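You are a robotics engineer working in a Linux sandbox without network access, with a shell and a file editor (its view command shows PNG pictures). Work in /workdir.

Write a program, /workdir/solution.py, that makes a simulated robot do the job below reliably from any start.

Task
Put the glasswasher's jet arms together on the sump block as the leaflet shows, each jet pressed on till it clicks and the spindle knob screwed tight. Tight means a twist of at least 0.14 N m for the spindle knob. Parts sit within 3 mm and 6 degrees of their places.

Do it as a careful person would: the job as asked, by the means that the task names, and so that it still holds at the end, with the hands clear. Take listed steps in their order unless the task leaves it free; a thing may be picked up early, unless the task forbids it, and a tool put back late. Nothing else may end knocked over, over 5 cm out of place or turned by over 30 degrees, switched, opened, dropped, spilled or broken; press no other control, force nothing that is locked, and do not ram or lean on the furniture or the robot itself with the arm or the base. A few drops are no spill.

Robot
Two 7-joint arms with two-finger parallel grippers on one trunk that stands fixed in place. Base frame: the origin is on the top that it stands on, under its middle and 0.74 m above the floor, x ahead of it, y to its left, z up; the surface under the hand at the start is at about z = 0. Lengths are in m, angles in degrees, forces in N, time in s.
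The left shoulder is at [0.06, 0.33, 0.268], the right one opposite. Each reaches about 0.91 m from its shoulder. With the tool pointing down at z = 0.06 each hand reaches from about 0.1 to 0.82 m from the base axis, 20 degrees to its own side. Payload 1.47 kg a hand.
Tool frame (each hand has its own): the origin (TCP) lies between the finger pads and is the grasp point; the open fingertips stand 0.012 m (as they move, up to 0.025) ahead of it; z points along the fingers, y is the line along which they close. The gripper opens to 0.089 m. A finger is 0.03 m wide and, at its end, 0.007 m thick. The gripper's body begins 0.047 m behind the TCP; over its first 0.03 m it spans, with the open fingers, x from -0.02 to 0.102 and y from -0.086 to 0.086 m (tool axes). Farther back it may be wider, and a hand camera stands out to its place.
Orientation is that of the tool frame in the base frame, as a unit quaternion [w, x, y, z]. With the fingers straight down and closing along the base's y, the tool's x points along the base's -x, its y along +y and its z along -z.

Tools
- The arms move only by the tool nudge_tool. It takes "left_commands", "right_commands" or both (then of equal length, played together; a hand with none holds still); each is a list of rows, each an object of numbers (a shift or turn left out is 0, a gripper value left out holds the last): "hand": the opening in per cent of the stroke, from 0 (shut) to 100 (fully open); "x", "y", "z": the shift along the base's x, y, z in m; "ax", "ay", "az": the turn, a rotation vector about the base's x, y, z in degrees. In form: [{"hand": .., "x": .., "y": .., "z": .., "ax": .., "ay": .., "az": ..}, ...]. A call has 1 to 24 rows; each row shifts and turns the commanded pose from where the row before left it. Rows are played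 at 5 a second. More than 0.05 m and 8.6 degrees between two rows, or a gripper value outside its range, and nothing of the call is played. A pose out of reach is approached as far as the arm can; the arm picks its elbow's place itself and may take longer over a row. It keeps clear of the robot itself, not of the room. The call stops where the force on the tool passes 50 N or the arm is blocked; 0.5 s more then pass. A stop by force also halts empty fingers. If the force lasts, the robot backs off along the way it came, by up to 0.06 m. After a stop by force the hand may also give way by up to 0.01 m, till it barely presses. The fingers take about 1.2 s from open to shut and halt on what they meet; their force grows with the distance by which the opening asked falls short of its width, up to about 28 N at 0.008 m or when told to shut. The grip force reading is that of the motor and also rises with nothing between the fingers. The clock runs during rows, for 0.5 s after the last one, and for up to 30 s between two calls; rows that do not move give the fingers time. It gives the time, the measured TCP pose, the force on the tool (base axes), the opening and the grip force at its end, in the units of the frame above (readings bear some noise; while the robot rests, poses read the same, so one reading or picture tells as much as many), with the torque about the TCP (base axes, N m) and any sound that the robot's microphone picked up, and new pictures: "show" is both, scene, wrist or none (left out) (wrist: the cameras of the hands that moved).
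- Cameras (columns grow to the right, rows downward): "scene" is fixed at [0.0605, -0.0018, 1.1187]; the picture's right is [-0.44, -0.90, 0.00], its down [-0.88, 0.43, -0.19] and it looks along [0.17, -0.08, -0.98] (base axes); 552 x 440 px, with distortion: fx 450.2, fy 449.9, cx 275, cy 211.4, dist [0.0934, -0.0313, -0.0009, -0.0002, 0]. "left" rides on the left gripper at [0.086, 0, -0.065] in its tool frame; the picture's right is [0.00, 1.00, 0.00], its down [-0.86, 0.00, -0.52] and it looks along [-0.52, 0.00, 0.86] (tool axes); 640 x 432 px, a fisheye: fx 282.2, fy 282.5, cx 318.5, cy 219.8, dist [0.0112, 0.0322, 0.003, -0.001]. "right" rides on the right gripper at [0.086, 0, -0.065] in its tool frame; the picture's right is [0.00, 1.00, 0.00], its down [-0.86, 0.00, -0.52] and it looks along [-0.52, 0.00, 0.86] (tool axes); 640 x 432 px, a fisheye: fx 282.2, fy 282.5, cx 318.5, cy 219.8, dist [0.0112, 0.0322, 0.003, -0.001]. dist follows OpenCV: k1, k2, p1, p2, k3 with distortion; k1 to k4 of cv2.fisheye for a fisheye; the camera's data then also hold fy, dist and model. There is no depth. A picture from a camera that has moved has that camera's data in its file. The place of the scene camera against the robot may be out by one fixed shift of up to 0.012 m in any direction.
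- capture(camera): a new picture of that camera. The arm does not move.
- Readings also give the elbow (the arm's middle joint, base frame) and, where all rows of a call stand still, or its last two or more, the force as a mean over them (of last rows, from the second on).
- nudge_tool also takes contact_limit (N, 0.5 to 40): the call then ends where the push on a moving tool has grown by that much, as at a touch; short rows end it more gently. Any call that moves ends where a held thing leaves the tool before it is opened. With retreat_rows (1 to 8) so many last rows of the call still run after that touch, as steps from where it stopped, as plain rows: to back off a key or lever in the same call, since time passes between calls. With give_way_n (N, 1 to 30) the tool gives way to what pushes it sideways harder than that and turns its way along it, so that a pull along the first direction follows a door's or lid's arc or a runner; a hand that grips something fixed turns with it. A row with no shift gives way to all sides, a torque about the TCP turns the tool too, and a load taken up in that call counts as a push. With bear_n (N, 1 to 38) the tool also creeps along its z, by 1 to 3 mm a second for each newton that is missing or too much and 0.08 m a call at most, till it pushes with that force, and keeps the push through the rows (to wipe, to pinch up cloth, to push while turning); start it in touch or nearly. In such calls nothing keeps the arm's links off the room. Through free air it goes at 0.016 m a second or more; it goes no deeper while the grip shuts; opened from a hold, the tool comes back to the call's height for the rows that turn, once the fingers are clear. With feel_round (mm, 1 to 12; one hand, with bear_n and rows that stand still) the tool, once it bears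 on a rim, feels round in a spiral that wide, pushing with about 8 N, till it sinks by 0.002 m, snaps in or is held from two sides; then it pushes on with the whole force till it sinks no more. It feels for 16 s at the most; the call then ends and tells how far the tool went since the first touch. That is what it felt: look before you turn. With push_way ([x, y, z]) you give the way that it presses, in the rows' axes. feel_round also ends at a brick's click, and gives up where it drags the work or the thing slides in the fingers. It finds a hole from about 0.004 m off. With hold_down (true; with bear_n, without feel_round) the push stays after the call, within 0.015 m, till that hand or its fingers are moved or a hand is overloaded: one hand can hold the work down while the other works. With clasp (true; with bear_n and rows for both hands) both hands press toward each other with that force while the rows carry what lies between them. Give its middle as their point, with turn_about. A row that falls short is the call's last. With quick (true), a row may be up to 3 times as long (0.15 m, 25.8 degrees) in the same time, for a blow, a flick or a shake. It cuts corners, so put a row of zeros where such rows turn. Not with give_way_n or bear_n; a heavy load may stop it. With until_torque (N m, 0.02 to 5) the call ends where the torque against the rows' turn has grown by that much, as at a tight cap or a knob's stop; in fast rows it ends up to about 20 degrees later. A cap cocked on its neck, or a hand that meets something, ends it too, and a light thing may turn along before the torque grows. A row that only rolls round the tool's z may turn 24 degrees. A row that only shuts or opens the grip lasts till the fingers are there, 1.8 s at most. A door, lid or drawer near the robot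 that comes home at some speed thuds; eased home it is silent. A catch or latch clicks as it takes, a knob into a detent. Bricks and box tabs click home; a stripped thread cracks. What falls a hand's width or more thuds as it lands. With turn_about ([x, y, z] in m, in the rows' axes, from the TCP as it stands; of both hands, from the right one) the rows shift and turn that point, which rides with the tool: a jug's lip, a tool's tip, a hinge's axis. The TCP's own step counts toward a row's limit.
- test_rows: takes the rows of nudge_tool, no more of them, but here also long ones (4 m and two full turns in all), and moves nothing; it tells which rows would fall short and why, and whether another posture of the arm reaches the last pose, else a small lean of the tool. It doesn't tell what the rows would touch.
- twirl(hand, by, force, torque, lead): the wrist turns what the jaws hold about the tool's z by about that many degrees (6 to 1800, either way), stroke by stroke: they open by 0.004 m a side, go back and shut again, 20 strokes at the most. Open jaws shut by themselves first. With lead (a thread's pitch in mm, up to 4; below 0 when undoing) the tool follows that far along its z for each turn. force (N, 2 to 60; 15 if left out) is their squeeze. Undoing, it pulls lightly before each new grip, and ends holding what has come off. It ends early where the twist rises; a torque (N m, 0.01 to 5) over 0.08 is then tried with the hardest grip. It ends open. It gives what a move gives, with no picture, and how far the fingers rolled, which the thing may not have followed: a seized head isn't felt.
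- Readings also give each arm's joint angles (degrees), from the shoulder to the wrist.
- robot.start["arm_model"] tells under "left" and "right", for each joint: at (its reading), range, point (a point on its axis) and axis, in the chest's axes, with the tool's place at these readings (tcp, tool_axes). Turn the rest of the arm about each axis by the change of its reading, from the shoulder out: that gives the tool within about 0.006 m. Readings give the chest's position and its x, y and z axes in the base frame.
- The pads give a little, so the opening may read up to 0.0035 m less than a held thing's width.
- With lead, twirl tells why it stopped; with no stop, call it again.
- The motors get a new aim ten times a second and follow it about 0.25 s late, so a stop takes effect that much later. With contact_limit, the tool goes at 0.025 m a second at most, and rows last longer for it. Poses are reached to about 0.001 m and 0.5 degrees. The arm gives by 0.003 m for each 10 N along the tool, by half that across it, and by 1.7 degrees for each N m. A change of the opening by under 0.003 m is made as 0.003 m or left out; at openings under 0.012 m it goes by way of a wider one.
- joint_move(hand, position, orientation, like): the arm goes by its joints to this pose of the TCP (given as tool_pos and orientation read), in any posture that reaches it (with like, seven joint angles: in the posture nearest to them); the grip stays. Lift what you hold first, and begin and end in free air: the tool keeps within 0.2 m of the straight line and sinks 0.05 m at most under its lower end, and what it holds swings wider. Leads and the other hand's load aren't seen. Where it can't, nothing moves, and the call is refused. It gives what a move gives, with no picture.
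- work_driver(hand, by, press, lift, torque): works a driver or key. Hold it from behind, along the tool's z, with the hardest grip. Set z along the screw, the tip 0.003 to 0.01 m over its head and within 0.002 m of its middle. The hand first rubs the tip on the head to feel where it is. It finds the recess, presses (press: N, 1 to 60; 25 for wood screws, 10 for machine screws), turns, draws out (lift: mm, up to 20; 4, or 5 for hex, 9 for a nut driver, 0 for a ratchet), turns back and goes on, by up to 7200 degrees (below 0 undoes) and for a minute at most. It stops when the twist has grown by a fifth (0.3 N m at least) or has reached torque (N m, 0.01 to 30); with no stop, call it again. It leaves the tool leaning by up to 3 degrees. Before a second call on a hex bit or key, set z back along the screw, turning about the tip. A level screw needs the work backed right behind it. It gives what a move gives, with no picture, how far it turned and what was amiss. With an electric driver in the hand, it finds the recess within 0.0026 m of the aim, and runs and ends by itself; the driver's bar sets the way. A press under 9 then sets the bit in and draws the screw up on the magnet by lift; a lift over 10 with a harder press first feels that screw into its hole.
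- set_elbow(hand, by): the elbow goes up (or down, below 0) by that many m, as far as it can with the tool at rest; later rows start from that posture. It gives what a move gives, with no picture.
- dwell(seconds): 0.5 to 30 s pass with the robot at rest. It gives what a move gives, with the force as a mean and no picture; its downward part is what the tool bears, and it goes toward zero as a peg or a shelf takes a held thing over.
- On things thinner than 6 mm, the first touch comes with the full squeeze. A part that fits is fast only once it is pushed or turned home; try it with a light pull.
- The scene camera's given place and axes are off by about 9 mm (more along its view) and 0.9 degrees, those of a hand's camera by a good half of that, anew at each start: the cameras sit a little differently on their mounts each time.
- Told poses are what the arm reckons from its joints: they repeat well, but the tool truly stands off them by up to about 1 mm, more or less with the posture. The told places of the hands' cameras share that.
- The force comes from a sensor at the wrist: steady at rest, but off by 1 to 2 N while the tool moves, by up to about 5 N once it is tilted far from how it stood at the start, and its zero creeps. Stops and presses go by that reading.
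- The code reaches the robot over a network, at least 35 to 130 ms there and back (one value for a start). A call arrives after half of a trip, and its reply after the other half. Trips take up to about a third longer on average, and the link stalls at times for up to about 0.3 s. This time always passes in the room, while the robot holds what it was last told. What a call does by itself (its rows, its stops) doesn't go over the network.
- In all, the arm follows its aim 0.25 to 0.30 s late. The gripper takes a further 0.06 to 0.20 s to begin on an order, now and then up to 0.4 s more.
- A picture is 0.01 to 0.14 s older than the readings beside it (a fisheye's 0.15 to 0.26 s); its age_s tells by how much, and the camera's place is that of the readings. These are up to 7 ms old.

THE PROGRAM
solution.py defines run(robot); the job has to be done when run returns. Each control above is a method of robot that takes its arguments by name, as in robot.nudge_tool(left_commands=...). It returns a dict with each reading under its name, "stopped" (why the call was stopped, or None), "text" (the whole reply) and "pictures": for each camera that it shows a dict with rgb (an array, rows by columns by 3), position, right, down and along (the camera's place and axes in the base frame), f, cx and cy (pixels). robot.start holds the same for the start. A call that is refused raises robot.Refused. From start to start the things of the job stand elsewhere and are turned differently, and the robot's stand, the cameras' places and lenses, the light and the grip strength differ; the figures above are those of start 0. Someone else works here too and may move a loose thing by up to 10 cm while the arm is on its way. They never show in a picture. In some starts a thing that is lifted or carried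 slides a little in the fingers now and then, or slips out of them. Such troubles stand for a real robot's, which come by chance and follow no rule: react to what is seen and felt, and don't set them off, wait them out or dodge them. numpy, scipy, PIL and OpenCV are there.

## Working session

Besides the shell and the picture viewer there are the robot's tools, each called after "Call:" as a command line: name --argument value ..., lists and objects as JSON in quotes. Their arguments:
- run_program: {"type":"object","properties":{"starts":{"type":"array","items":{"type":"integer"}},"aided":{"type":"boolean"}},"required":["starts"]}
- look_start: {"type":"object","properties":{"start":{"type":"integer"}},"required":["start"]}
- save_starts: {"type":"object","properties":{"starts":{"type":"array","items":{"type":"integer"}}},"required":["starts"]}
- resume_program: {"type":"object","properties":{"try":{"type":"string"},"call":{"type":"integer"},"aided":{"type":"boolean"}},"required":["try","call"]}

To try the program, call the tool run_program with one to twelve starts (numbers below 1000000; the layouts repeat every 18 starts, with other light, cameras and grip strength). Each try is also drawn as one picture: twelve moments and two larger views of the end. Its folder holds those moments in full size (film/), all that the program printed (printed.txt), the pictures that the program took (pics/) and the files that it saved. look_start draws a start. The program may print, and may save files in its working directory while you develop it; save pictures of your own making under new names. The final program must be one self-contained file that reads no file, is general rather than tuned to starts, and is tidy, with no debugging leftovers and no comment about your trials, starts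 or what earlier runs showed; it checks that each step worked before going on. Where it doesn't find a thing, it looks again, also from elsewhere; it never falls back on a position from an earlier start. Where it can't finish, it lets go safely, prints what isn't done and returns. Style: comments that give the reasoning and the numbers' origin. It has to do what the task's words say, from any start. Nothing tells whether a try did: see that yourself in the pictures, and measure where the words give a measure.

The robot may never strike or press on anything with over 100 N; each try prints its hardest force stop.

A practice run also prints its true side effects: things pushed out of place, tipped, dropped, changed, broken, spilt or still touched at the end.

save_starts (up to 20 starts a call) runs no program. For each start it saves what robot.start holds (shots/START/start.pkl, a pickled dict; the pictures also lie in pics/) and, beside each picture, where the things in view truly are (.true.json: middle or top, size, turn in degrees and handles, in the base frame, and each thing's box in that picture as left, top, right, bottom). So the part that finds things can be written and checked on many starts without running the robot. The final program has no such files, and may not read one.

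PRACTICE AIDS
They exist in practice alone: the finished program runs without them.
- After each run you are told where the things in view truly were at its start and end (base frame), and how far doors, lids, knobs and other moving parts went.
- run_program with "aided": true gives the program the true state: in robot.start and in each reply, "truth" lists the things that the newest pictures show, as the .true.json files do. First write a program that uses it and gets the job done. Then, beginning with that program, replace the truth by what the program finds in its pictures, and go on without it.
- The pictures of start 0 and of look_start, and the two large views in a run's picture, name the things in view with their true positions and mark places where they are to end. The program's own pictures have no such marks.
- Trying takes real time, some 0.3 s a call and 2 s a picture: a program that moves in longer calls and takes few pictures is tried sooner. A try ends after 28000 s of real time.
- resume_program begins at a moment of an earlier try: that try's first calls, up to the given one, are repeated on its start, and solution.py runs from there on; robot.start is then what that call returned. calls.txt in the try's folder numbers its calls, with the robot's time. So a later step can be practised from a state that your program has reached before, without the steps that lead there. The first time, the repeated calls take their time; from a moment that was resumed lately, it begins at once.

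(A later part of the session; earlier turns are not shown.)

View /workdir/runs/002_start10/pics/000_scene.png

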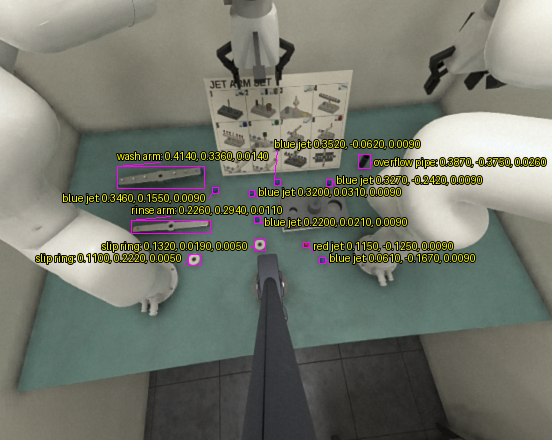

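```bash
cd /workdir; python3 -c "
import pickle,json
for i in range(18):
    s=pickle.load(open(f'shots/{i}/start.pkl','rb'))
    p=s['pictures']
    print(i,s['left_joint angles'],s['right_joint angles'],s['right_elbow'],p['scene']['f'],p['left']['cx'],p['left']['dist'],p['right']['f'],s.get('head pan, tilt'))
t=json.load(open('shots/1/pics/000_scene.true.json'))
print([x for x in t['things'] if 'leaf' in x['name']])
"
```

```text
0 [44.3, -17.4, -7.6, 120.0, -2.4, 77.3, -142.5] [74.5, -41.5, -43.4, 127.3, -27.1, 86.0, -138.7] [0.05, -0.4989, 0.5129] 450.2 318.5 [ 0.0112  0.0322  0.003  -0.001 ] 282.2 None
1 [21.4, 18.5, 19.8, 90.5, -6.5, 72.1, -137.8] [-54.9, -33.9, 23.7, 126.2, 13.1, 85.5, 144.1] [0.0059, -0.217, 0.538] 504.1 318.5 [ 0.0112  0.0322  0.003  -0.001 ] 282.2 None
2 [24.7, 8.4, 15.9, 92.2, -2.3, 79.8, -139.2] [73.7, -52.6, -38.1, 124.1, -29.8, 100.3, -137.7] [0.0331, -0.539, 0.4791] 529.6 318.5 [ 0.0112  0.0322  0.003  -0.001 ] 282.2 None
3 [32.5, -9.8, 7.1, 112.7, 1.2, 77.1, -140.9] [-51.3, -37.8, 26.3, 128.7, 16.0, 86.4, 149.0] [-0.0109, -0.2042, 0.528] 561.3 318.5 [ 0.0112  0.0322  0.003  -0.001 ] 282.2 None
4 [31.8, 13.2, 12.2, 82.0, -2.8, 85.0, -136.1] [-54.9, -37.7, 39.0, 134.1, 23.2, 77.8, 152.7] [0.003, -0.191, 0.5251] 603.6 318.5 [ 0.0112  0.0322  0.003  -0.001 ] 282.2 None
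5 [47.5, -14.5, -8.8, 111.2, -2.3, 83.3, -140.7] [61.6, -40.2, -24.6, 126.2, -15.7, 91.5, -137.9] [0.0071, -0.4749, 0.5229] 597.8 318.5 [ 0.0112  0.0322  0.003  -0.001 ] 282.2 None
6 [24.8, 7.6, 15.0, 87.4, -2.0, 85.3, -140.2] [-69.0, -20.6, 55.0, 118.9, 17.5, 74.0, 159.4] [0.0731, -0.245, 0.5531] 603.6 318.5 [ 0.0112  0.0322  0.003  -0.001 ] 282.2 None
7 [31.4, -6.4, 10.3, 110.7, 1.1, 75.6, -138.6] [-59.5, -22.4, 42.0, 126.9, 15.7, 70.8, 155.0] [0.052, -0.247, 0.5541] 601.0 318.5 [ 0.0112  0.0322  0.003  -0.001 ] 282.2 None
8 [30.7, 6.6, 8.0, 94.2, -0.9, 79.3, -141.2] [64.5, -45.4, -45.7, 133.0, -30.9, 83.3, -147.3] [0.0151, -0.511, 0.5] 543.9 318.5 [ 0.0112  0.0322  0.003  -0.001 ] 282.2 None
9 [3.9, 7.1, 23.6, 105.2, -3.1, 68.2, -151.5] [74.6, -40.3, -42.1, 123.7, -25.8, 88.8, -139.3] [0.0519, -0.4928, 0.517] 586.7 318.5 [ 0.0112  0.0322  0.003  -0.001 ] 282.2 None
10 [31.2, 11.8, 11.8, 87.3, -2.4, 81.0, -136.8] [-61.1, -29.6, 28.3, 125.2, 13.7, 81.6, 141.9] [0.0309, -0.2259, 0.5461] 244.4 318.5 [ 0.0112  0.0322  0.003  -0.001 ] 282.2 [-6.8, 66.1]
11 [27.2, -5.6, 2.3, 114.6, 0.3, 71.0, -150.5] [71.0, -48.7, -39.3, 126.9, -28.5, 93.9, -139.4] [0.029, -0.524, 0.4919] 487.8 318.5 [ 0.0112  0.0322  0.003  -0.001 ] 282.2 None
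12 [48.6, -15.9, -10.7, 121.4, -3.0, 74.3, -140.8] [70.5, -48.0, -39.6, 128.0, -28.3, 92.3, -139.6] [0.0279, -0.521, 0.4941] 598.2 318.5 [ 0.0112  0.0322  0.003  -0.001 ] 282.2 None
13 [30.0, 10.2, 11.3, 98.7, -2.1, 71.2, -138.3] [-69.2, -14.1, -2.2, 127.8, -0.6, 66.2, 108.9] [0.0509, -0.312, 0.565] 219.2 318.5 [ 0.0112  0.0322  0.003  -0.001 ] 282.2 [-16.5, 61.4]
14 [23.5, 3.2, 12.2, 108.8, -0.7, 67.6, -144.1] [-57.5, -32.9, 29.5, 122.4, 15.5, 87.1, 147.1] [0.017, -0.2142, 0.539] 603.6 318.5 [ 0.0112  0.0322  0.003  -0.001 ] 282.2 None
15 [39.8, 15.2, 4.5, 92.8, -1.2, 72.1, -135.4] [-59.9, -28.6, 24.6, 119.5, 11.6, 86.9, 141.3] [0.0298, -0.2339, 0.5481] 603.6 318.5 [ 0.0112  0.0322  0.003  -0.001 ] 282.2 None
16 [28.3, 1.8, 5.4, 114.6, -0.2, 63.6, -146.1] [-73.3, -20.7, 48.2, 126.0, 16.4, 68.9, 147.0] [0.077, -0.2508, 0.555] 425.7 318.5 [ 0.0112  0.0322  0.003  -0.001 ] 282.2 None
17 [26.0, 6.8, 13.2, 98.9, -1.7, 74.4, -140.5] [-48.6, -36.6, 19.8, 127.8, 11.7, 87.3, 147.0] [-0.0162, -0.2169, 0.533] 603.6 318.5 [ 0.0112  0.0322  0.003  -0.001 ] 282.2 None
[{'name': 'jet arm leaflet', 'centre': [0.585, -0.135, 0.133], 'size': [0.42, 0.193, 0.265], 'yaw': -86.0, 'tilt': 0, 'foot_top_z': [0.0, 0.265], 'box': [187, 39, 346, 220]}]
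```

```bash
cd /workdir; cat > dev/base.py <<'EOF'
import numpy as np, cv2, pickle, math
from scipy.spatial.transform import Rotation as Rot

def quat_to_R(q):
    return Rot.from_quat([q[1], q[2], q[3], q[0]]).as_matrix()
def R_to_quat(R):
    q = Rot.from_matrix(R).as_quat()
    return [float(q[3]), float(q[0]), float(q[1]), float(q[2])]
DOWN = np.diag([-1.0, 1.0, -1.0])
def Rz(d): return Rot.from_euler('z', d, degrees=True).as_matrix()
def Ry(d): return Rot.from_euler('y', d, degrees=True).as_matrix()
def Rx(d): return Rot.from_euler('x', d, degrees=True).as_matrix()

class Bot:
    def __init__(s, robot):
        s.r = robot; s.last = robot.start; s.n = 0; s.log=[]
    def pose(s, h):
        return np.array(s.last[h + '_tool_pos']), quat_to_R(s.last[h + '_orientation'])
    def rows(s, p0, R0, p1, R1, step=0.04, astep=8.0, hand=None):
        d = np.array(p1) - p0
        w = Rot.from_matrix(R1 @ R0.T).as_rotvec(degrees=True)
        n = max(1, int(math.ceil(max(np.linalg.norm(d) / step, np.linalg.norm(w) / astep))))
        row = dict(x=d[0] / n, y=d[1] / n, z=d[2] / n, ax=w[0] / n, ay=w[1] / n, az=w[2] / n)
        row = {k: float(v) for k, v in row.items()}
        if hand is not None: row['hand'] = hand
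        return [dict(row) for _ in range(n)]
    def play(s, h, rows, **kw):
        for i in range(0, len(rows), 24):
            s.last = s.r.nudge_tool(**{h + '_commands': rows[i:i + 24]}, **kw)
            if s.last['stopped']:
                print('STOPPED', s.last['stopped']); break
        return s.last
    def go(s, h, p, R=None, step=0.04, hand=None, **kw):
        p0, R0 = s.pose(h)
        if R is None: R = R0
        r = s.play(h, s.rows(p0, R0, p, R, step=step, hand=hand), **kw)
        p1, R1 = s.pose(h)
        print('go', h, np.round(p, 4), 'err', np.round((p1 - p) * 1000, 1), np.round(Rot.from_matrix(R1 @ R.T).as_rotvec(degrees=True), 2), r[h + '_joint angles'], r[h+'_contact_force'], 't', r['time_s'])
        return r
    def snap(s, cam, tag=''):
        r = s.r.capture(camera=cam)
        pickle.dump(r, open(f'snap_{s.n:03d}_{cam}{tag}.pkl', 'wb')); s.n += 1
        return r
EOF
cat > dev/e1.py <<'EOF'
def run(robot):
    b = Bot(robot)
    print([a for a in dir(robot) if not a.startswith('_')])
    h = 'right'
    for y in (-0.26, -0.14, -0.02):
        if y == -0.26:
            b.go('left', [0.35, 0.3, 0.3], DOWN)
        b.go(h, [0.46, y, 0.17], Ry(-35) @ DOWN)
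        r = b.snap(h)
        b.go(h, [0.50, y, 0.25], Ry(-25) @ DOWN)
        r = b.snap(h)
    print(r['text']); print(r.keys())
    b.go(h, [0.33, -0.17, 0.25], DOWN)
    b.snap(h)
    b.go(h, [0.33, -0.17, 0.15], DOWN)
    b.snap(h)
    b.go(h, [0.22, -0.17, 0.10], Ry(-30) @ DOWN)
    b.snap(h)
    b.go('left', [0.38, 0.28, 0.12], DOWN)
    b.snap('left')
    b.go('left', [0.30, 0.30, 0.06], DOWN)
    b.snap('left')
    b.snap('scene')
EOF
cat dev/base.py dev/e1.py > solution.py
```

```text
(no output)
```

Call:
run_program --starts '[0]' --aided true

```text
start 0: the program ran to its end; ended at 20 s after 24 calls; force stops 0; side effects: none; picture: runs/003_start0/film.png
truly, at the start (base frame, m): filter middle [0.221, -0.498, 0.025], turned -133.0 degrees; overflow pipe middle [0.207, -0.087, 0.026], turned 68.0 degrees; slip ring middle [0.463, 0.136, 0.005], turned -168.0 degrees; slip ring middle [0.152, -0.084, 0.005], turned -115.0 degrees; wash arm middle [0.399, 0.279, 0.014], turned -90.0 degrees; spacer middle [0.434, -0.355, 0.011], turned 149.0 degrees; rinse arm middle [0.302, 0.332, 0.011], turned -96.0 degrees; blue jet middle [0.442, -0.17, 0.009], turned 25.0 degrees; blue jet middle [0.378, 0.032, 0.009], turned 113.0 degrees; blue jet middle [0.294, 0.139, 0.009], turned 133.0 degrees; blue jet middle [0.229, 0.207, 0.009], turned 94.0 degrees; blue jet middle [0.064, -0.085, 0.009], turned -17.0 degrees; blue jet middle [0.587, 0.217, 0.009], turned 114.0 degrees; red jet middle [0.419, -0.102, 0.009], turned 79.0 degrees; red jet middle [0.224, -0.387, 0.009], turned -75.0 degrees; spindle knob middle [0.154, -0.204, 0.008], turned 27.0 degrees
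truly, at the end (base frame, m): filter middle [0.221, -0.498, 0.025], turned -133.0 degrees; overflow pipe middle [0.207, -0.087, 0.026], turned 68.0 degrees; slip ring middle [0.463, 0.136, 0.005], turned -168.0 degrees; slip ring middle [0.152, -0.084, 0.005], turned -115.0 degrees; wash arm middle [0.399, 0.279, 0.014], turned -90.0 degrees; spacer middle [0.434, -0.355, 0.011], turned 149.0 degrees; rinse arm middle [0.302, 0.332, 0.011], turned -96.0 degrees; blue jet middle [0.442, -0.17, 0.009], turned 25.0 degrees; blue jet middle [0.378, 0.032, 0.009], turned 113.0 degrees; blue jet middle [0.294, 0.139, 0.009], turned 133.0 degrees; blue jet middle [0.229, 0.207, 0.009], turned 94.0 degrees; blue jet middle [0.064, -0.085, 0.009], turned -17.0 degrees; blue jet middle [0.587, 0.217, 0.009], turned 114.0 degrees; red jet middle [0.419, -0.102, 0.009], turned 79.0 degrees; red jet middle [0.224, -0.387, 0.009], turned -75.0 degrees; spindle knob middle [0.154, -0.204, 0.008], turned 27.0 degrees
['Refused', 'start']
go left [0.35 0.3  0.3 ] err [-0.4  0.1 -0.1] [0. 0. 0.] [34.2, -40.5, -20.6, 137.4, -13.3, 81.4, -159.7] [0.1, -0.2, -0.2] t 1.8
go right [ 0.46 -0.26  0.17] err [-0.4 -0.8 -0.5] [ 0.14  0.2  -0.07] [58.8, -34.3, -53.7, 157.5, -80.3, 28.1, -109.1] [-0.3, 0.4, -0.5] t 3.4
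go right [ 0.5  -0.26  0.25] err [-0.4  1.1  0.2] [-0.3  -0.18  0.29] [70.8, -37.1, -53.4, 139.9, -51.6, 48.9, -132.7] [0.1, 0.0, 0.2] t 4.7
go right [ 0.46 -0.14  0.17] err [ 0.4  0.  -0.6] [ 0.1  -0.02 -0.33] [70.1, -17.3, -42.9, 149.2, -70.8, 27.5, -93.8] [-0.1, -0.1, -0.1] t 6.2
go right [ 0.5  -0.14  0.25] err [-0.2  0.3  0.5] [0.2  0.04 0.16] [81.1, -20.7, -50.3, 133.1, -41.1, 44.7, -124.6] [-0.3, 0.1, 0.3] t 7.5
go right [ 0.46 -0.02  0.17] err [-0.1 -0.5 -0.1] [ 0.03  0.09 -0.11] [82.1, -0.2, -39.8, 135.7, -55.0, 28.2, -91.7] [-0.5, 0.4, -0.4] t 9.1
go right [ 0.5  -0.02  0.25] err [-0.3 -0.8  0.5] [-0.05  0.04  0.22] [80.3, -0.5, -40.3, 120.6, -24.1, 42.6, -125.0] [-0.2, 0.1, -0.1] t 10.4
taken
dict_keys(['stopped', 'text', 'taken', 'truth', 'pictures'])
go right [ 0.33 -0.17  0.25] err [ 0.4  0.9 -0.1] [-0.11 -0.46  0.23] [76.1, -41.0, -36.2, 141.5, -24.1, 74.6, -126.3] [0.0, 0.1, 0.1] t 12.3
go right [ 0.33 -0.17  0.15] err [ 0.1 -1.4  0. ] [-0.11  0.23 -0.34] [76.7, -34.4, -45.4, 153.0, -28.8, 56.6, -125.9] [-0.4, 0.3, -0.3] t 13.6
go right [ 0.22 -0.17  0.1 ] err [0.1 2.1 0.8] [-0.22  0.34 -0.06] [124.5, -100.3, -62.9, 181.0, -89.1, 115.7, -62.9] [0.3, -0.3, -0.4] t 16.5
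go left [0.38 0.28 0.12] err [0.9 0.7 0.2] [ 0.11  0.11 -0.11] [37.2, -20.8, -29.3, 154.6, -14.4, 44.9, -160.2] [0.1, -0.2, 0.0] t 18.2
go left [0.3  0.3  0.06] err [-0.8 -0.6  0.2] [ 0.   -0.11 -0.11] [28.9, -29.1, -28.8, 173.4, -24.1, 35.0, -156.7] [-0.2, 0.0, -0.2] t 19.6
```

```bash
cd /workdir; ls -R runs/003_start0 | head -80; cat runs/003_start0/calls.txt | cut -c1-200
```

```text
runs/003_start0:
calls.txt
film
film.png
pics
printed.txt
snap_000_right.pkl
snap_001_right.pkl
snap_002_right.pkl
snap_003_right.pkl
snap_004_right.pkl
snap_005_right.pkl
snap_006_right.pkl
snap_007_right.pkl
snap_008_right.pkl
snap_009_left.pkl
snap_010_left.pkl
snap_011_scene.pkl
solution.py

runs/003_start0/film:
00_0s.png
01_0s.png
02_6s.png
03_6s.png
04_12s.png
05_12s.png
06_18s.png
07_18s.png
08_20s.png
09_20s.png
10_20s.png
11_20s.png

runs/003_start0/pics:
000_left.json
000_left.png
000_right.json
000_right.png
000_scene.json
000_scene.png
003_right.json
003_right.png
005_right.json
005_right.png
008_right.json
008_right.png
010_right.json
010_right.png
012_right.json
012_right.png
014_right.json
014_right.png
017_right.json
017_right.png
019_right.json
019_right.png
021_right.json
021_right.png
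024_left.json
024_left.png
026_left.json
026_left.png
027_scene.json
027_scene.png
1 1.8 s nudge_tool
2 3.4 s nudge_tool
3 3.5 s capture
4 4.7 s nudge_tool
5 4.8 s capture
6 6.2 s nudge_tool
7 6.3 s capture
8 7.5 s nudge_tool
9 7.6 s capture
10 9.1 s nudge_tool
11 9.2 s capture
12 10.4 s nudge_tool
13 10.5 s capture
14 12.3 s nudge_tool
15 12.4 s capture
16 13.6 s nudge_tool
17 13.7 s capture
18 16.5 s nudge_tool
19 16.6 s capture
20 18.2 s nudge_tool
21 18.3 s capture
22 19.6 s nudge_tool
23 19.6 s capture
24 19.7 s capture
```

```bash
cd /workdir; cat > dev/cam.py <<'EOF'
import numpy as np, cv2, pickle, json
def project(c, P):
    P = np.asarray(P, float); d = P - c['position']
    x, y, z = d @ c['right'], d @ c['down'], d @ c['along']
    k = c['dist']
    if c['model'] == 'fisheye':
        r = np.hypot(x, y); t = np.arctan2(r, z); t2 = t * t
        s = t * (1 + t2 * (k[0] + t2 * (k[1] + t2 * (k[2] + t2 * k[3])))) / np.maximum(r, 1e-12)
        return np.stack([c['cx'] + c['f'] * x * s, c['cy'] + c['fy'] * y * s], -1)
    x, y = x / z, y / z; r2 = x * x + y * y
    g = 1 + r2 * (k[0] + r2 * (k[1] + r2 * k[4]))
    return np.stack([c['cx'] + c['f'] * (x * g + 2 * k[2] * x * y + k[3] * (r2 + 2 * x * x)), c['cy'] + c['fy'] * (y * g + k[2] * (r2 + 2 * y * y) + 2 * k[3] * x * y)], -1)
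def ray(c, uv):
    uv = np.asarray(uv, float)
    x = (uv[..., 0] - c['cx']) / c['f']; y = (uv[..., 1] - c['cy']) / c['fy']; k = c['dist']
    if c['model'] == 'fisheye':
        td = np.hypot(x, y); t = td.copy()
        for _ in range(10):
            t2 = t * t
            t = t - (t * (1 + t2 * (k[0] + t2 * (k[1] + t2 * (k[2] + t2 * k[3])))) - td) / (1 + t2 * (3*k[0] + t2 * (5*k[1] + t2 * (7*k[2] + 9*t2 * k[3]))))
        s = np.sin(t) / np.maximum(td, 1e-12); v = np.stack([x * s, y * s, np.cos(t)], -1)
    else:
        p = cv2.undistortPoints(np.stack([x, y], -1).reshape(-1, 1, 2), np.eye(3), np.array(k, float)).reshape(uv.shape)
        v = np.concatenate([p, np.ones(p.shape[:-1] + (1,))], -1); v /= np.linalg.norm(v, axis=-1, keepdims=True)
    return v @ np.array([c['right'], c['down'], c['along']])
def hit(c, uv, z):
    d = ray(c, uv); return c['position'] + d * ((z - c['position'][2]) / d[..., 2])[..., None]
def load(path):
    c = json.load(open(path.replace('.png', '.json')))
    for k in ('position', 'right', 'down', 'along', 'dist'): c[k] = np.array(c[k], float)
    c['rgb'] = cv2.imread(path)[:, :, ::-1].copy(); return c
def warp(c, origin, ex, ey, w, h):
    j, i = np.meshgrid(np.arange(w), np.arange(h))
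    P = np.asarray(origin) + j[..., None] * np.asarray(ex) + i[..., None] * np.asarray(ey)
    uv = project(c, P).astype(np.float32)
    return cv2.remap(c['rgb'], uv[..., 0], uv[..., 1], cv2.INTER_CUBIC)
EOF
python3 -c "
import cv2,numpy as np
ims=[cv2.imread(f'runs/003_start0/pics/{n:03d}_right.png')[::-1,::-1] for n in (12,8,3,14,10,5)]
cv2.imwrite('view/a.png',np.vstack([np.hstack(ims[:3]),np.hstack(ims[3:])]))
"
```

```text
(no output)
```

View /workdir/view/a.png

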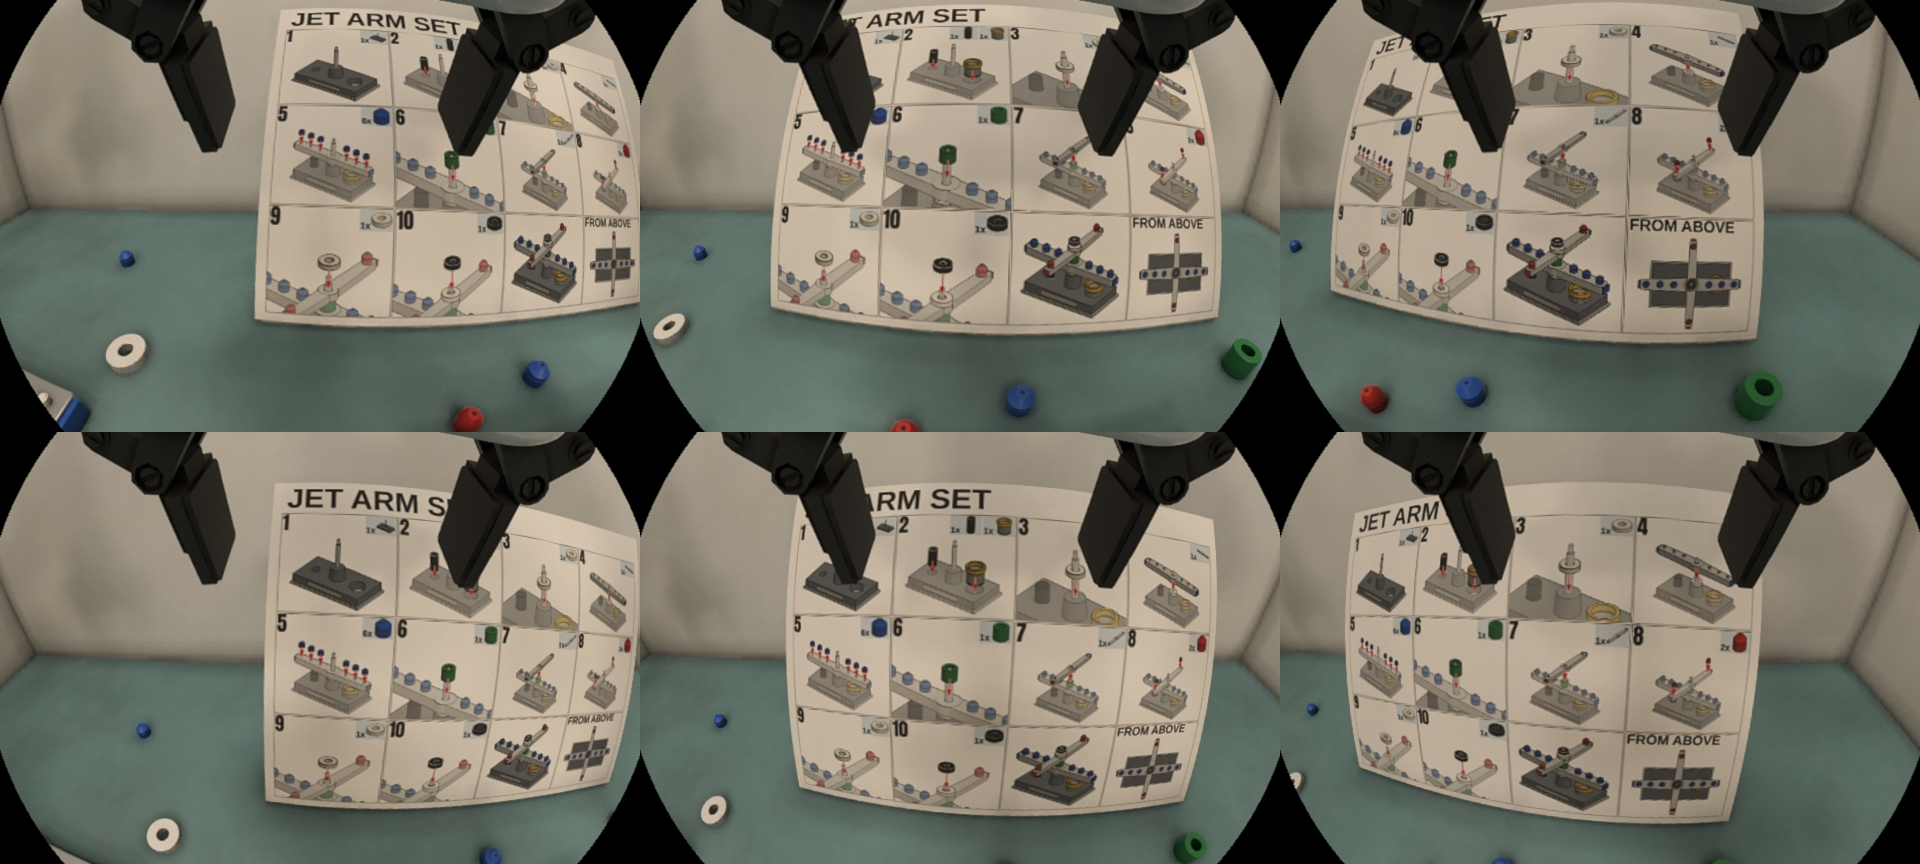

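```bash
cd /workdir; python3 -c "
import cv2,numpy as np
def g(n,x0,y0,x1,y1,s=4):
    im=cv2.imread(f'runs/003_start0/pics/{n:03d}_right.png')[::-1,::-1][y0:y1,x0:x1]
    return cv2.resize(im,None,fx=s,fy=s,interpolation=cv2.INTER_CUBIC)
a=g(10,260,80,580,200,5); b=g(3,220,210,490,340,5)
b=cv2.copyMakeBorder(b,0,0,0,a.shape[1]-b.shape[1],0)
cv2.imwrite('view/a.png',np.vstack([a,b]))
ims=[cv2.imread(f'runs/003_start0/pics/{n}.png')[::-1,::-1] for n in ('017_right','019_right','021_right','024_left','026_left')]
ims.append(np.zeros_like(ims[0]))
cv2.imwrite('view/b.png',np.vstack([np.hstack(ims[:3]),np.hstack(ims[3:])]))
"
```

```text
(no output)
```

View /workdir/view/a.png

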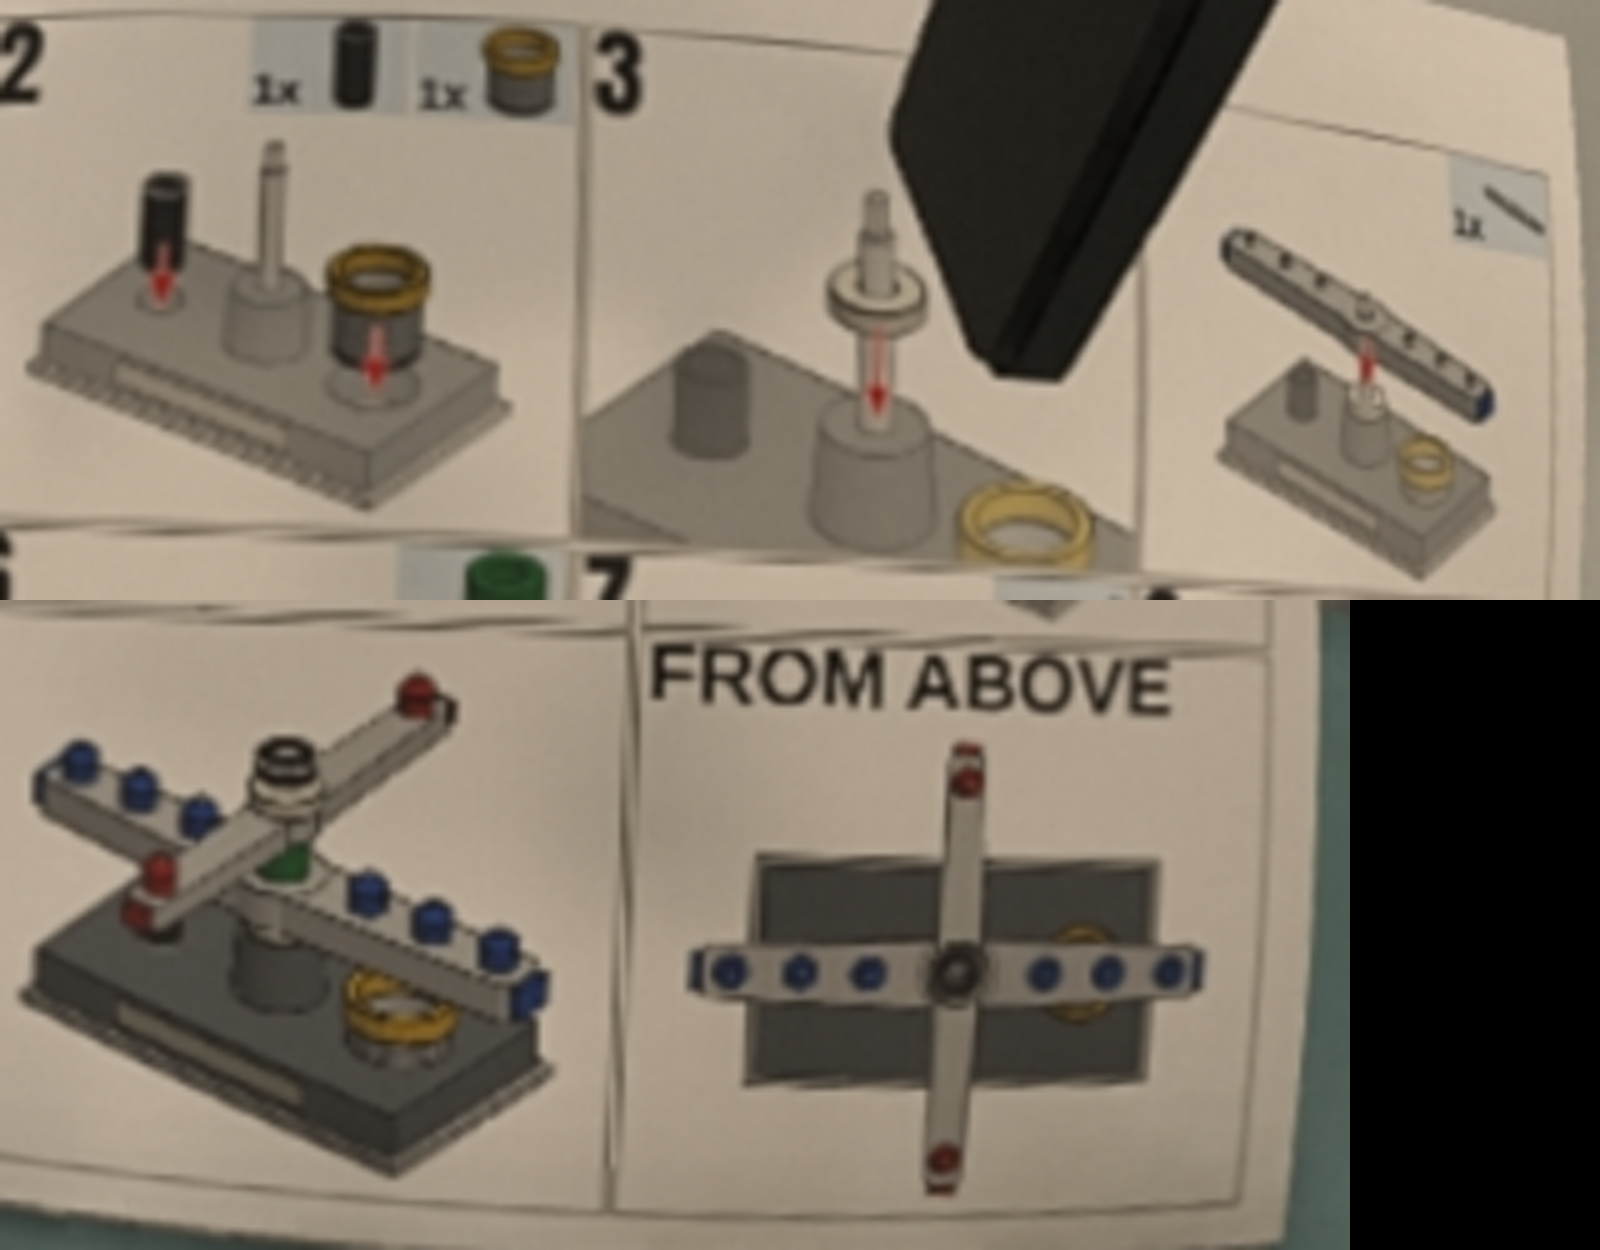

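View /workdir/view/b.png

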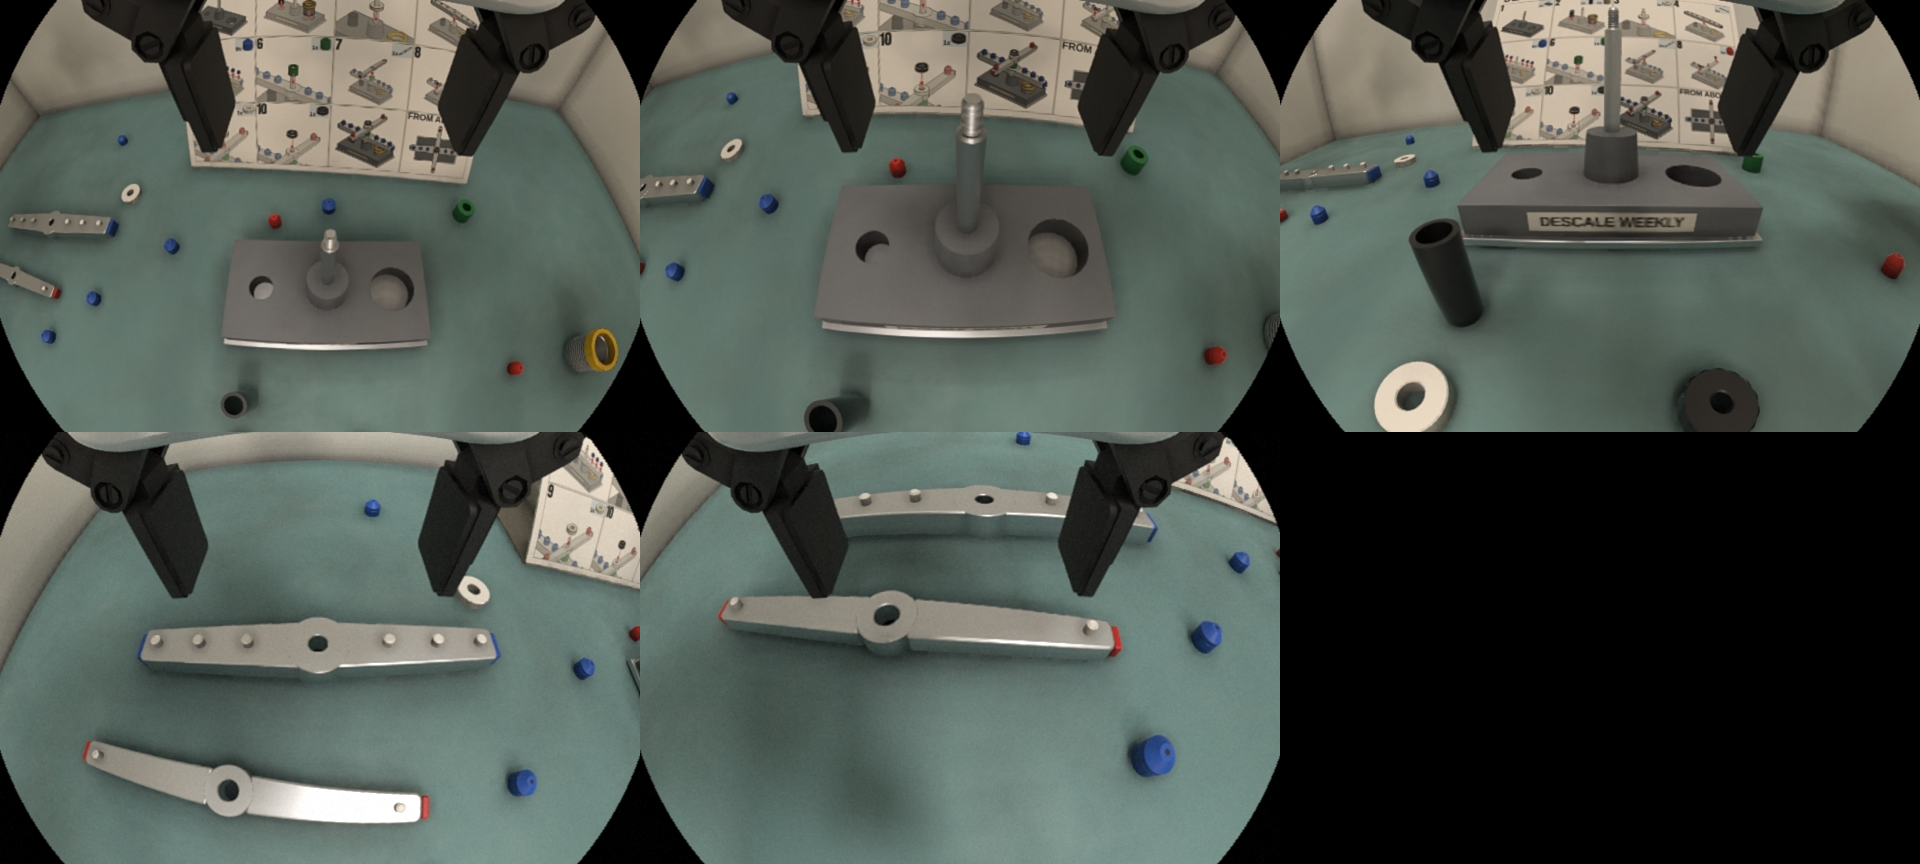

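```bash
cd /workdir; python3 -c "
import pickle,glob
seen=set()
for f in sorted(glob.glob('runs/003_start0/snap*')):
    r=pickle.load(open(f,'rb'))
    for t in r['truth']['things'] if isinstance(r['truth'],dict) else r['truth']:
        if t['name'] not in seen: seen.add(t['name']); print(f[-14:],t)
print(r['taken'], type(r['truth']))
"; cat > dev/e2.py <<'EOF'
def run(robot):
    b = Bot(robot)
    h = 'left'
    def show(r, tag):
        print(tag, r[h+'_tool_pos'], r[h+'_orientation'], r[h+'_width'], r[h+'_grasp_force'], r[h+'_contact_force'], r['time_s'], r['stopped'])
        b.last = r
    r = b.go(h, [0.30, 0.05, 0.2], DOWN)
    print(r['text']); print(r.keys())
    show(robot.dwell(seconds=0.5), 'dwell')
    show(robot.dwell(seconds=1), 'dwell')
    show(robot.nudge_tool(left_commands=[{}]), 'zero')
    show(robot.nudge_tool(left_commands=[{}]), 'zero')
    for i in range(5):
        show(robot.nudge_tool(left_commands=[{'x': 0.0003}]), 'x+.3')
    for i in range(5):
        show(robot.nudge_tool(left_commands=[{'y': -0.0005}]), 'y-.5')
    for i in range(3):
        show(robot.nudge_tool(left_commands=[{'x': 0.04}]*2), 'x+80')
        show(robot.nudge_tool(left_commands=[{'x': -0.04}]*2), 'x-80')
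    for i in range(3):
        show(robot.nudge_tool(left_commands=[{'z': -0.02}]*2), 'z-40')
        show(robot.nudge_tool(left_commands=[{'z': 0.02}]*2), 'z+40')
    for i in range(2):
        show(robot.nudge_tool(left_commands=[{'az': 20}]*3), 'az60')
        show(robot.nudge_tool(left_commands=[{'az': -20}]*3), 'az-60')
    # finger tip height against opening
    b.go(h, [0.30, 0.05, 0.04], DOWN)
    for op in (100, 80, 60, 50, 40, 30, 20, 0):
        show(robot.nudge_tool(left_commands=[{'hand': op}]), f'hand {op}')
        b.snap(h, f'_op{op}')
        r = robot.nudge_tool(left_commands=[{'z': -0.002}]*20, contact_limit=3)
        show(r, 'touch')
        if op == 100: print(r['text'])
        show(robot.dwell(seconds=0.5), 'dwell')
        b.go(h, [0.30, 0.05, 0.04], DOWN)
    r = robot.test_rows(left_commands=[{'x': 0.1}, {'x': -0.3, 'y': 0.25}, {'az': 170}])
    print(r)
    r = robot.test_rows(left_commands=[{'x': 0.1}])
    print(r)
    b.go(h, [0.30, 0.05, 0.25], DOWN, hand=100)
    r = robot.joint_move(hand=h, position=[0.3, 0.2, 0.25], orientation=R_to_quat(Rz(120) @ DOWN))
    print(r['text'])
    try:
        r = robot.joint_move(hand=h, position=[1.3, 0.2, 0.25], orientation=R_to_quat(Rz(120) @ DOWN))
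    except robot.Refused as e: print('refused', e)
    r = robot.nudge_tool(left_commands=[{}], show='wrist'); print(r.keys(), r['pictures'].keys(), [ (k,v) for k,v in r['pictures']['left'].items() if k!='rgb'])
EOF
cat dev/base.py dev/e2.py > solution.py
```

```text
_000_right.pkl {'name': 'filter', 'centre': [0.221, -0.498, 0.025], 'size': [0.05, 0.05, 0.05], 'yaw': -133.0, 'tilt': 0, 'foot_top_z': [0.0, 0.05]}
_000_right.pkl {'name': 'overflow pipe', 'centre': [0.207, -0.087, 0.026], 'size': [0.024, 0.024, 0.052], 'yaw': 68.0, 'tilt': 0, 'foot_top_z': [0.0, 0.052]}
_000_right.pkl {'name': 'slip ring', 'centre': [0.463, 0.136, 0.005], 'size': [0.034, 0.034, 0.009], 'yaw': -168.0, 'tilt': 0, 'foot_top_z': [0.0, 0.009]}
_000_right.pkl {'name': 'wash arm', 'centre': [0.399, 0.279, 0.014], 'size': [0.28, 0.044, 0.027], 'yaw': -90.0, 'tilt': 0, 'foot_top_z': [0.0, 0.027]}
_000_right.pkl {'name': 'spacer', 'centre': [0.434, -0.355, 0.011], 'size': [0.026, 0.026, 0.022], 'yaw': 149.0, 'tilt': 0, 'foot_top_z': [0.0, 0.022]}
_000_right.pkl {'name': 'rinse arm', 'centre': [0.302, 0.332, 0.011], 'size': [0.24, 0.032, 0.021], 'yaw': -96.0, 'tilt': 0, 'foot_top_z': [0.0, 0.021]}
_000_right.pkl {'name': 'blue jet', 'centre': [0.442, -0.17, 0.009], 'size': [0.018, 0.018, 0.017], 'yaw': 25.0, 'tilt': 0, 'foot_top_z': [0.0, 0.017]}
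_000_right.pkl {'name': 'red jet', 'centre': [0.419, -0.102, 0.009], 'size': [0.016, 0.016, 0.017], 'yaw': 79.0, 'tilt': 0, 'foot_top_z': [0.0, 0.017]}
_000_right.pkl {'name': 'spindle knob', 'centre': [0.154, -0.204, 0.008], 'size': [0.029, 0.029, 0.015], 'yaw': 27.0, 'tilt': 0, 'foot_top_z': [0.0, 0.015]}
 <class 'list'>
```

Call:
run_program --starts '[0]'

```text
start 0: the program ran to its end; ended at 88 s after 78 calls; force stops 0; side effects: none; picture: runs/004_start0/film.png
truly, at the start (base frame, m): filter middle [0.221, -0.498, 0.025], turned -133.0 degrees; overflow pipe middle [0.207, -0.087, 0.026], turned 68.0 degrees; slip ring middle [0.463, 0.136, 0.005], turned -168.0 degrees; slip ring middle [0.152, -0.084, 0.005], turned -115.0 degrees; wash arm middle [0.399, 0.279, 0.014], turned -90.0 degrees; spacer middle [0.434, -0.355, 0.011], turned 149.0 degrees; rinse arm middle [0.302, 0.332, 0.011], turned -96.0 degrees; blue jet middle [0.442, -0.17, 0.009], turned 25.0 degrees; blue jet middle [0.378, 0.032, 0.009], turned 113.0 degrees; blue jet middle [0.294, 0.139, 0.009], turned 133.0 degrees; blue jet middle [0.229, 0.207, 0.009], turned 94.0 degrees; blue jet middle [0.064, -0.085, 0.009], turned -17.0 degrees; blue jet middle [0.587, 0.217, 0.009], turned 114.0 degrees; red jet middle [0.419, -0.102, 0.009], turned 79.0 degrees; red jet middle [0.224, -0.387, 0.009], turned -75.0 degrees; spindle knob middle [0.154, -0.204, 0.008], turned 27.0 degrees
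truly, at the end (base frame, m): filter middle [0.221, -0.498, 0.025], turned -133.0 degrees; overflow pipe middle [0.207, -0.087, 0.026], turned 68.0 degrees; slip ring middle [0.463, 0.136, 0.005], turned -168.0 degrees; slip ring middle [0.152, -0.084, 0.005], turned -115.0 degrees; wash arm middle [0.399, 0.279, 0.014], turned -90.0 degrees; spacer middle [0.434, -0.355, 0.011], turned 149.0 degrees; rinse arm middle [0.302, 0.332, 0.011], turned -96.0 degrees; blue jet middle [0.442, -0.17, 0.009], turned 25.0 degrees; blue jet middle [0.378, 0.032, 0.009], turned 113.0 degrees; blue jet middle [0.294, 0.139, 0.009], turned 133.0 degrees; blue jet middle [0.229, 0.207, 0.009], turned 94.0 degrees; blue jet middle [0.064, -0.085, 0.009], turned -17.0 degrees; blue jet middle [0.587, 0.217, 0.009], turned 114.0 degrees; red jet middle [0.419, -0.102, 0.009], turned 79.0 degrees; red jet middle [0.224, -0.387, 0.009], turned -75.0 degrees; spindle knob middle [0.154, -0.204, 0.008], turned 27.0 degrees
s on the row's line, as far along as the tool got
dwell [0.2997, 0.0494, 0.0244] [0.003, 0.001, 1.0, -0.002] 0.0 23.2 [-0.2, 0.3, 0.7] 81.8 None
go left [0.3  0.05 0.04] err [-0.2  0.3  0.1] [0.   0.23 0.46] [45.1, 3.2, 4.2, 149.9, -0.3, 27.0, -130.1] [0.1, 0.0, -0.1] t 82.6
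{'stopped': None, 'text': 'left hand would fall short: row 2, 3 (row 2: joint 4 at its end (1 is at the shoulder); short by 0.156 m and 0.0 degrees; no clear posture reaches the last pose from here)', 'left hand would fall short': 'row 2, 3 (row 2: joint 4 at its end (1 is at the shoulder); short by 0.156 m and 0.0 degrees; no clear posture reaches the last pose from here)', 'pictures': {}}
{'stopped': None, 'text': 'every row is in reach', 'every row is in reach': '', 'pictures': {}}
go left [0.3  0.05 0.25] err [-0.5  0.9  0.3] [ 0.23 -0.46 -0.34] [45.0, -20.7, 4.2, 133.8, 1.0, 66.7, -131.8] [-0.4, 0.0, 0.0] t 84.6
time_s: 86.8
left_tool_pos: [0.3002, 0.1999, 0.2501]
left_orientation: [0.002, 0.867, -0.499, -0.001]
left_contact_force: [-0.1, 0.3, 0.4]
left_torque: [-0.04, -0.04, 0.0]
left_width: 0.0887
left_grasp_force: 0.1
left_joint angles: [-20.4, -53.0, 36.0, 146.3, 28.4, 82.0, -61.1]
left_elbow: [-0.125, 0.2281, 0.4781]
right_tool_pos: [0.3914, -0.2471, 0.3109]
right_orientation: [0.0, 0.0, 1.0, 0.0]
right_contact_force: [-0.1, -0.1, 0.0]
right_torque: [0.01, -0.02, 0.01]
right_width: 0.0887
right_grasp_force: 0.1
right_joint angles: [74.4, -41.5, -43.3, 127.3, -27.1, 86.0, -138.7]
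right_elbow: [0.05, -0.4989, 0.5129]
chest position: [-0.0, -0.0002, 0.2681]
chest axes: [[1.0, 0.0, 0.0], [0.0, 1.0, 0.0], [0.0, 0.0, 1.0]]
refused it found no way there; nothing moved
dict_keys(['stopped', 'text', 'time_s', 'left_tool_pos', 'left_orientation', 'left_contact_force', 'left_mean force', 'left_torque', 'left_width', 'left_grasp_force', 'left_joint angles', 'left_elbow', 'right_tool_pos', 'right_orientation', 'right_contact_force', 'right_mean force', 'right_torque', 'right_width', 'right_grasp_force', 'right_joint angles', 'right_elbow', "left joints allow a turn about the tool's z of", 'chest position', 'chest axes', 'pictures']) dict_keys(['left']) [('position', array([0.3438, 0.1247, 0.3146])), ('right', array([-0.8663, -0.4994,  0.0042])), ('down', array([-0.4254,  0.7424,  0.5175])), ('along', array([-0.2616,  0.4466, -0.8557])), ('f', 282.2), ('cx', 318.5), ('cy', 219.8), ('fy', 282.5), ('dist', array([ 0.0112,  0.0322,  0.003 , -0.001 ])), ('model', 'fisheye'), ('age_s', 0.202)]
```

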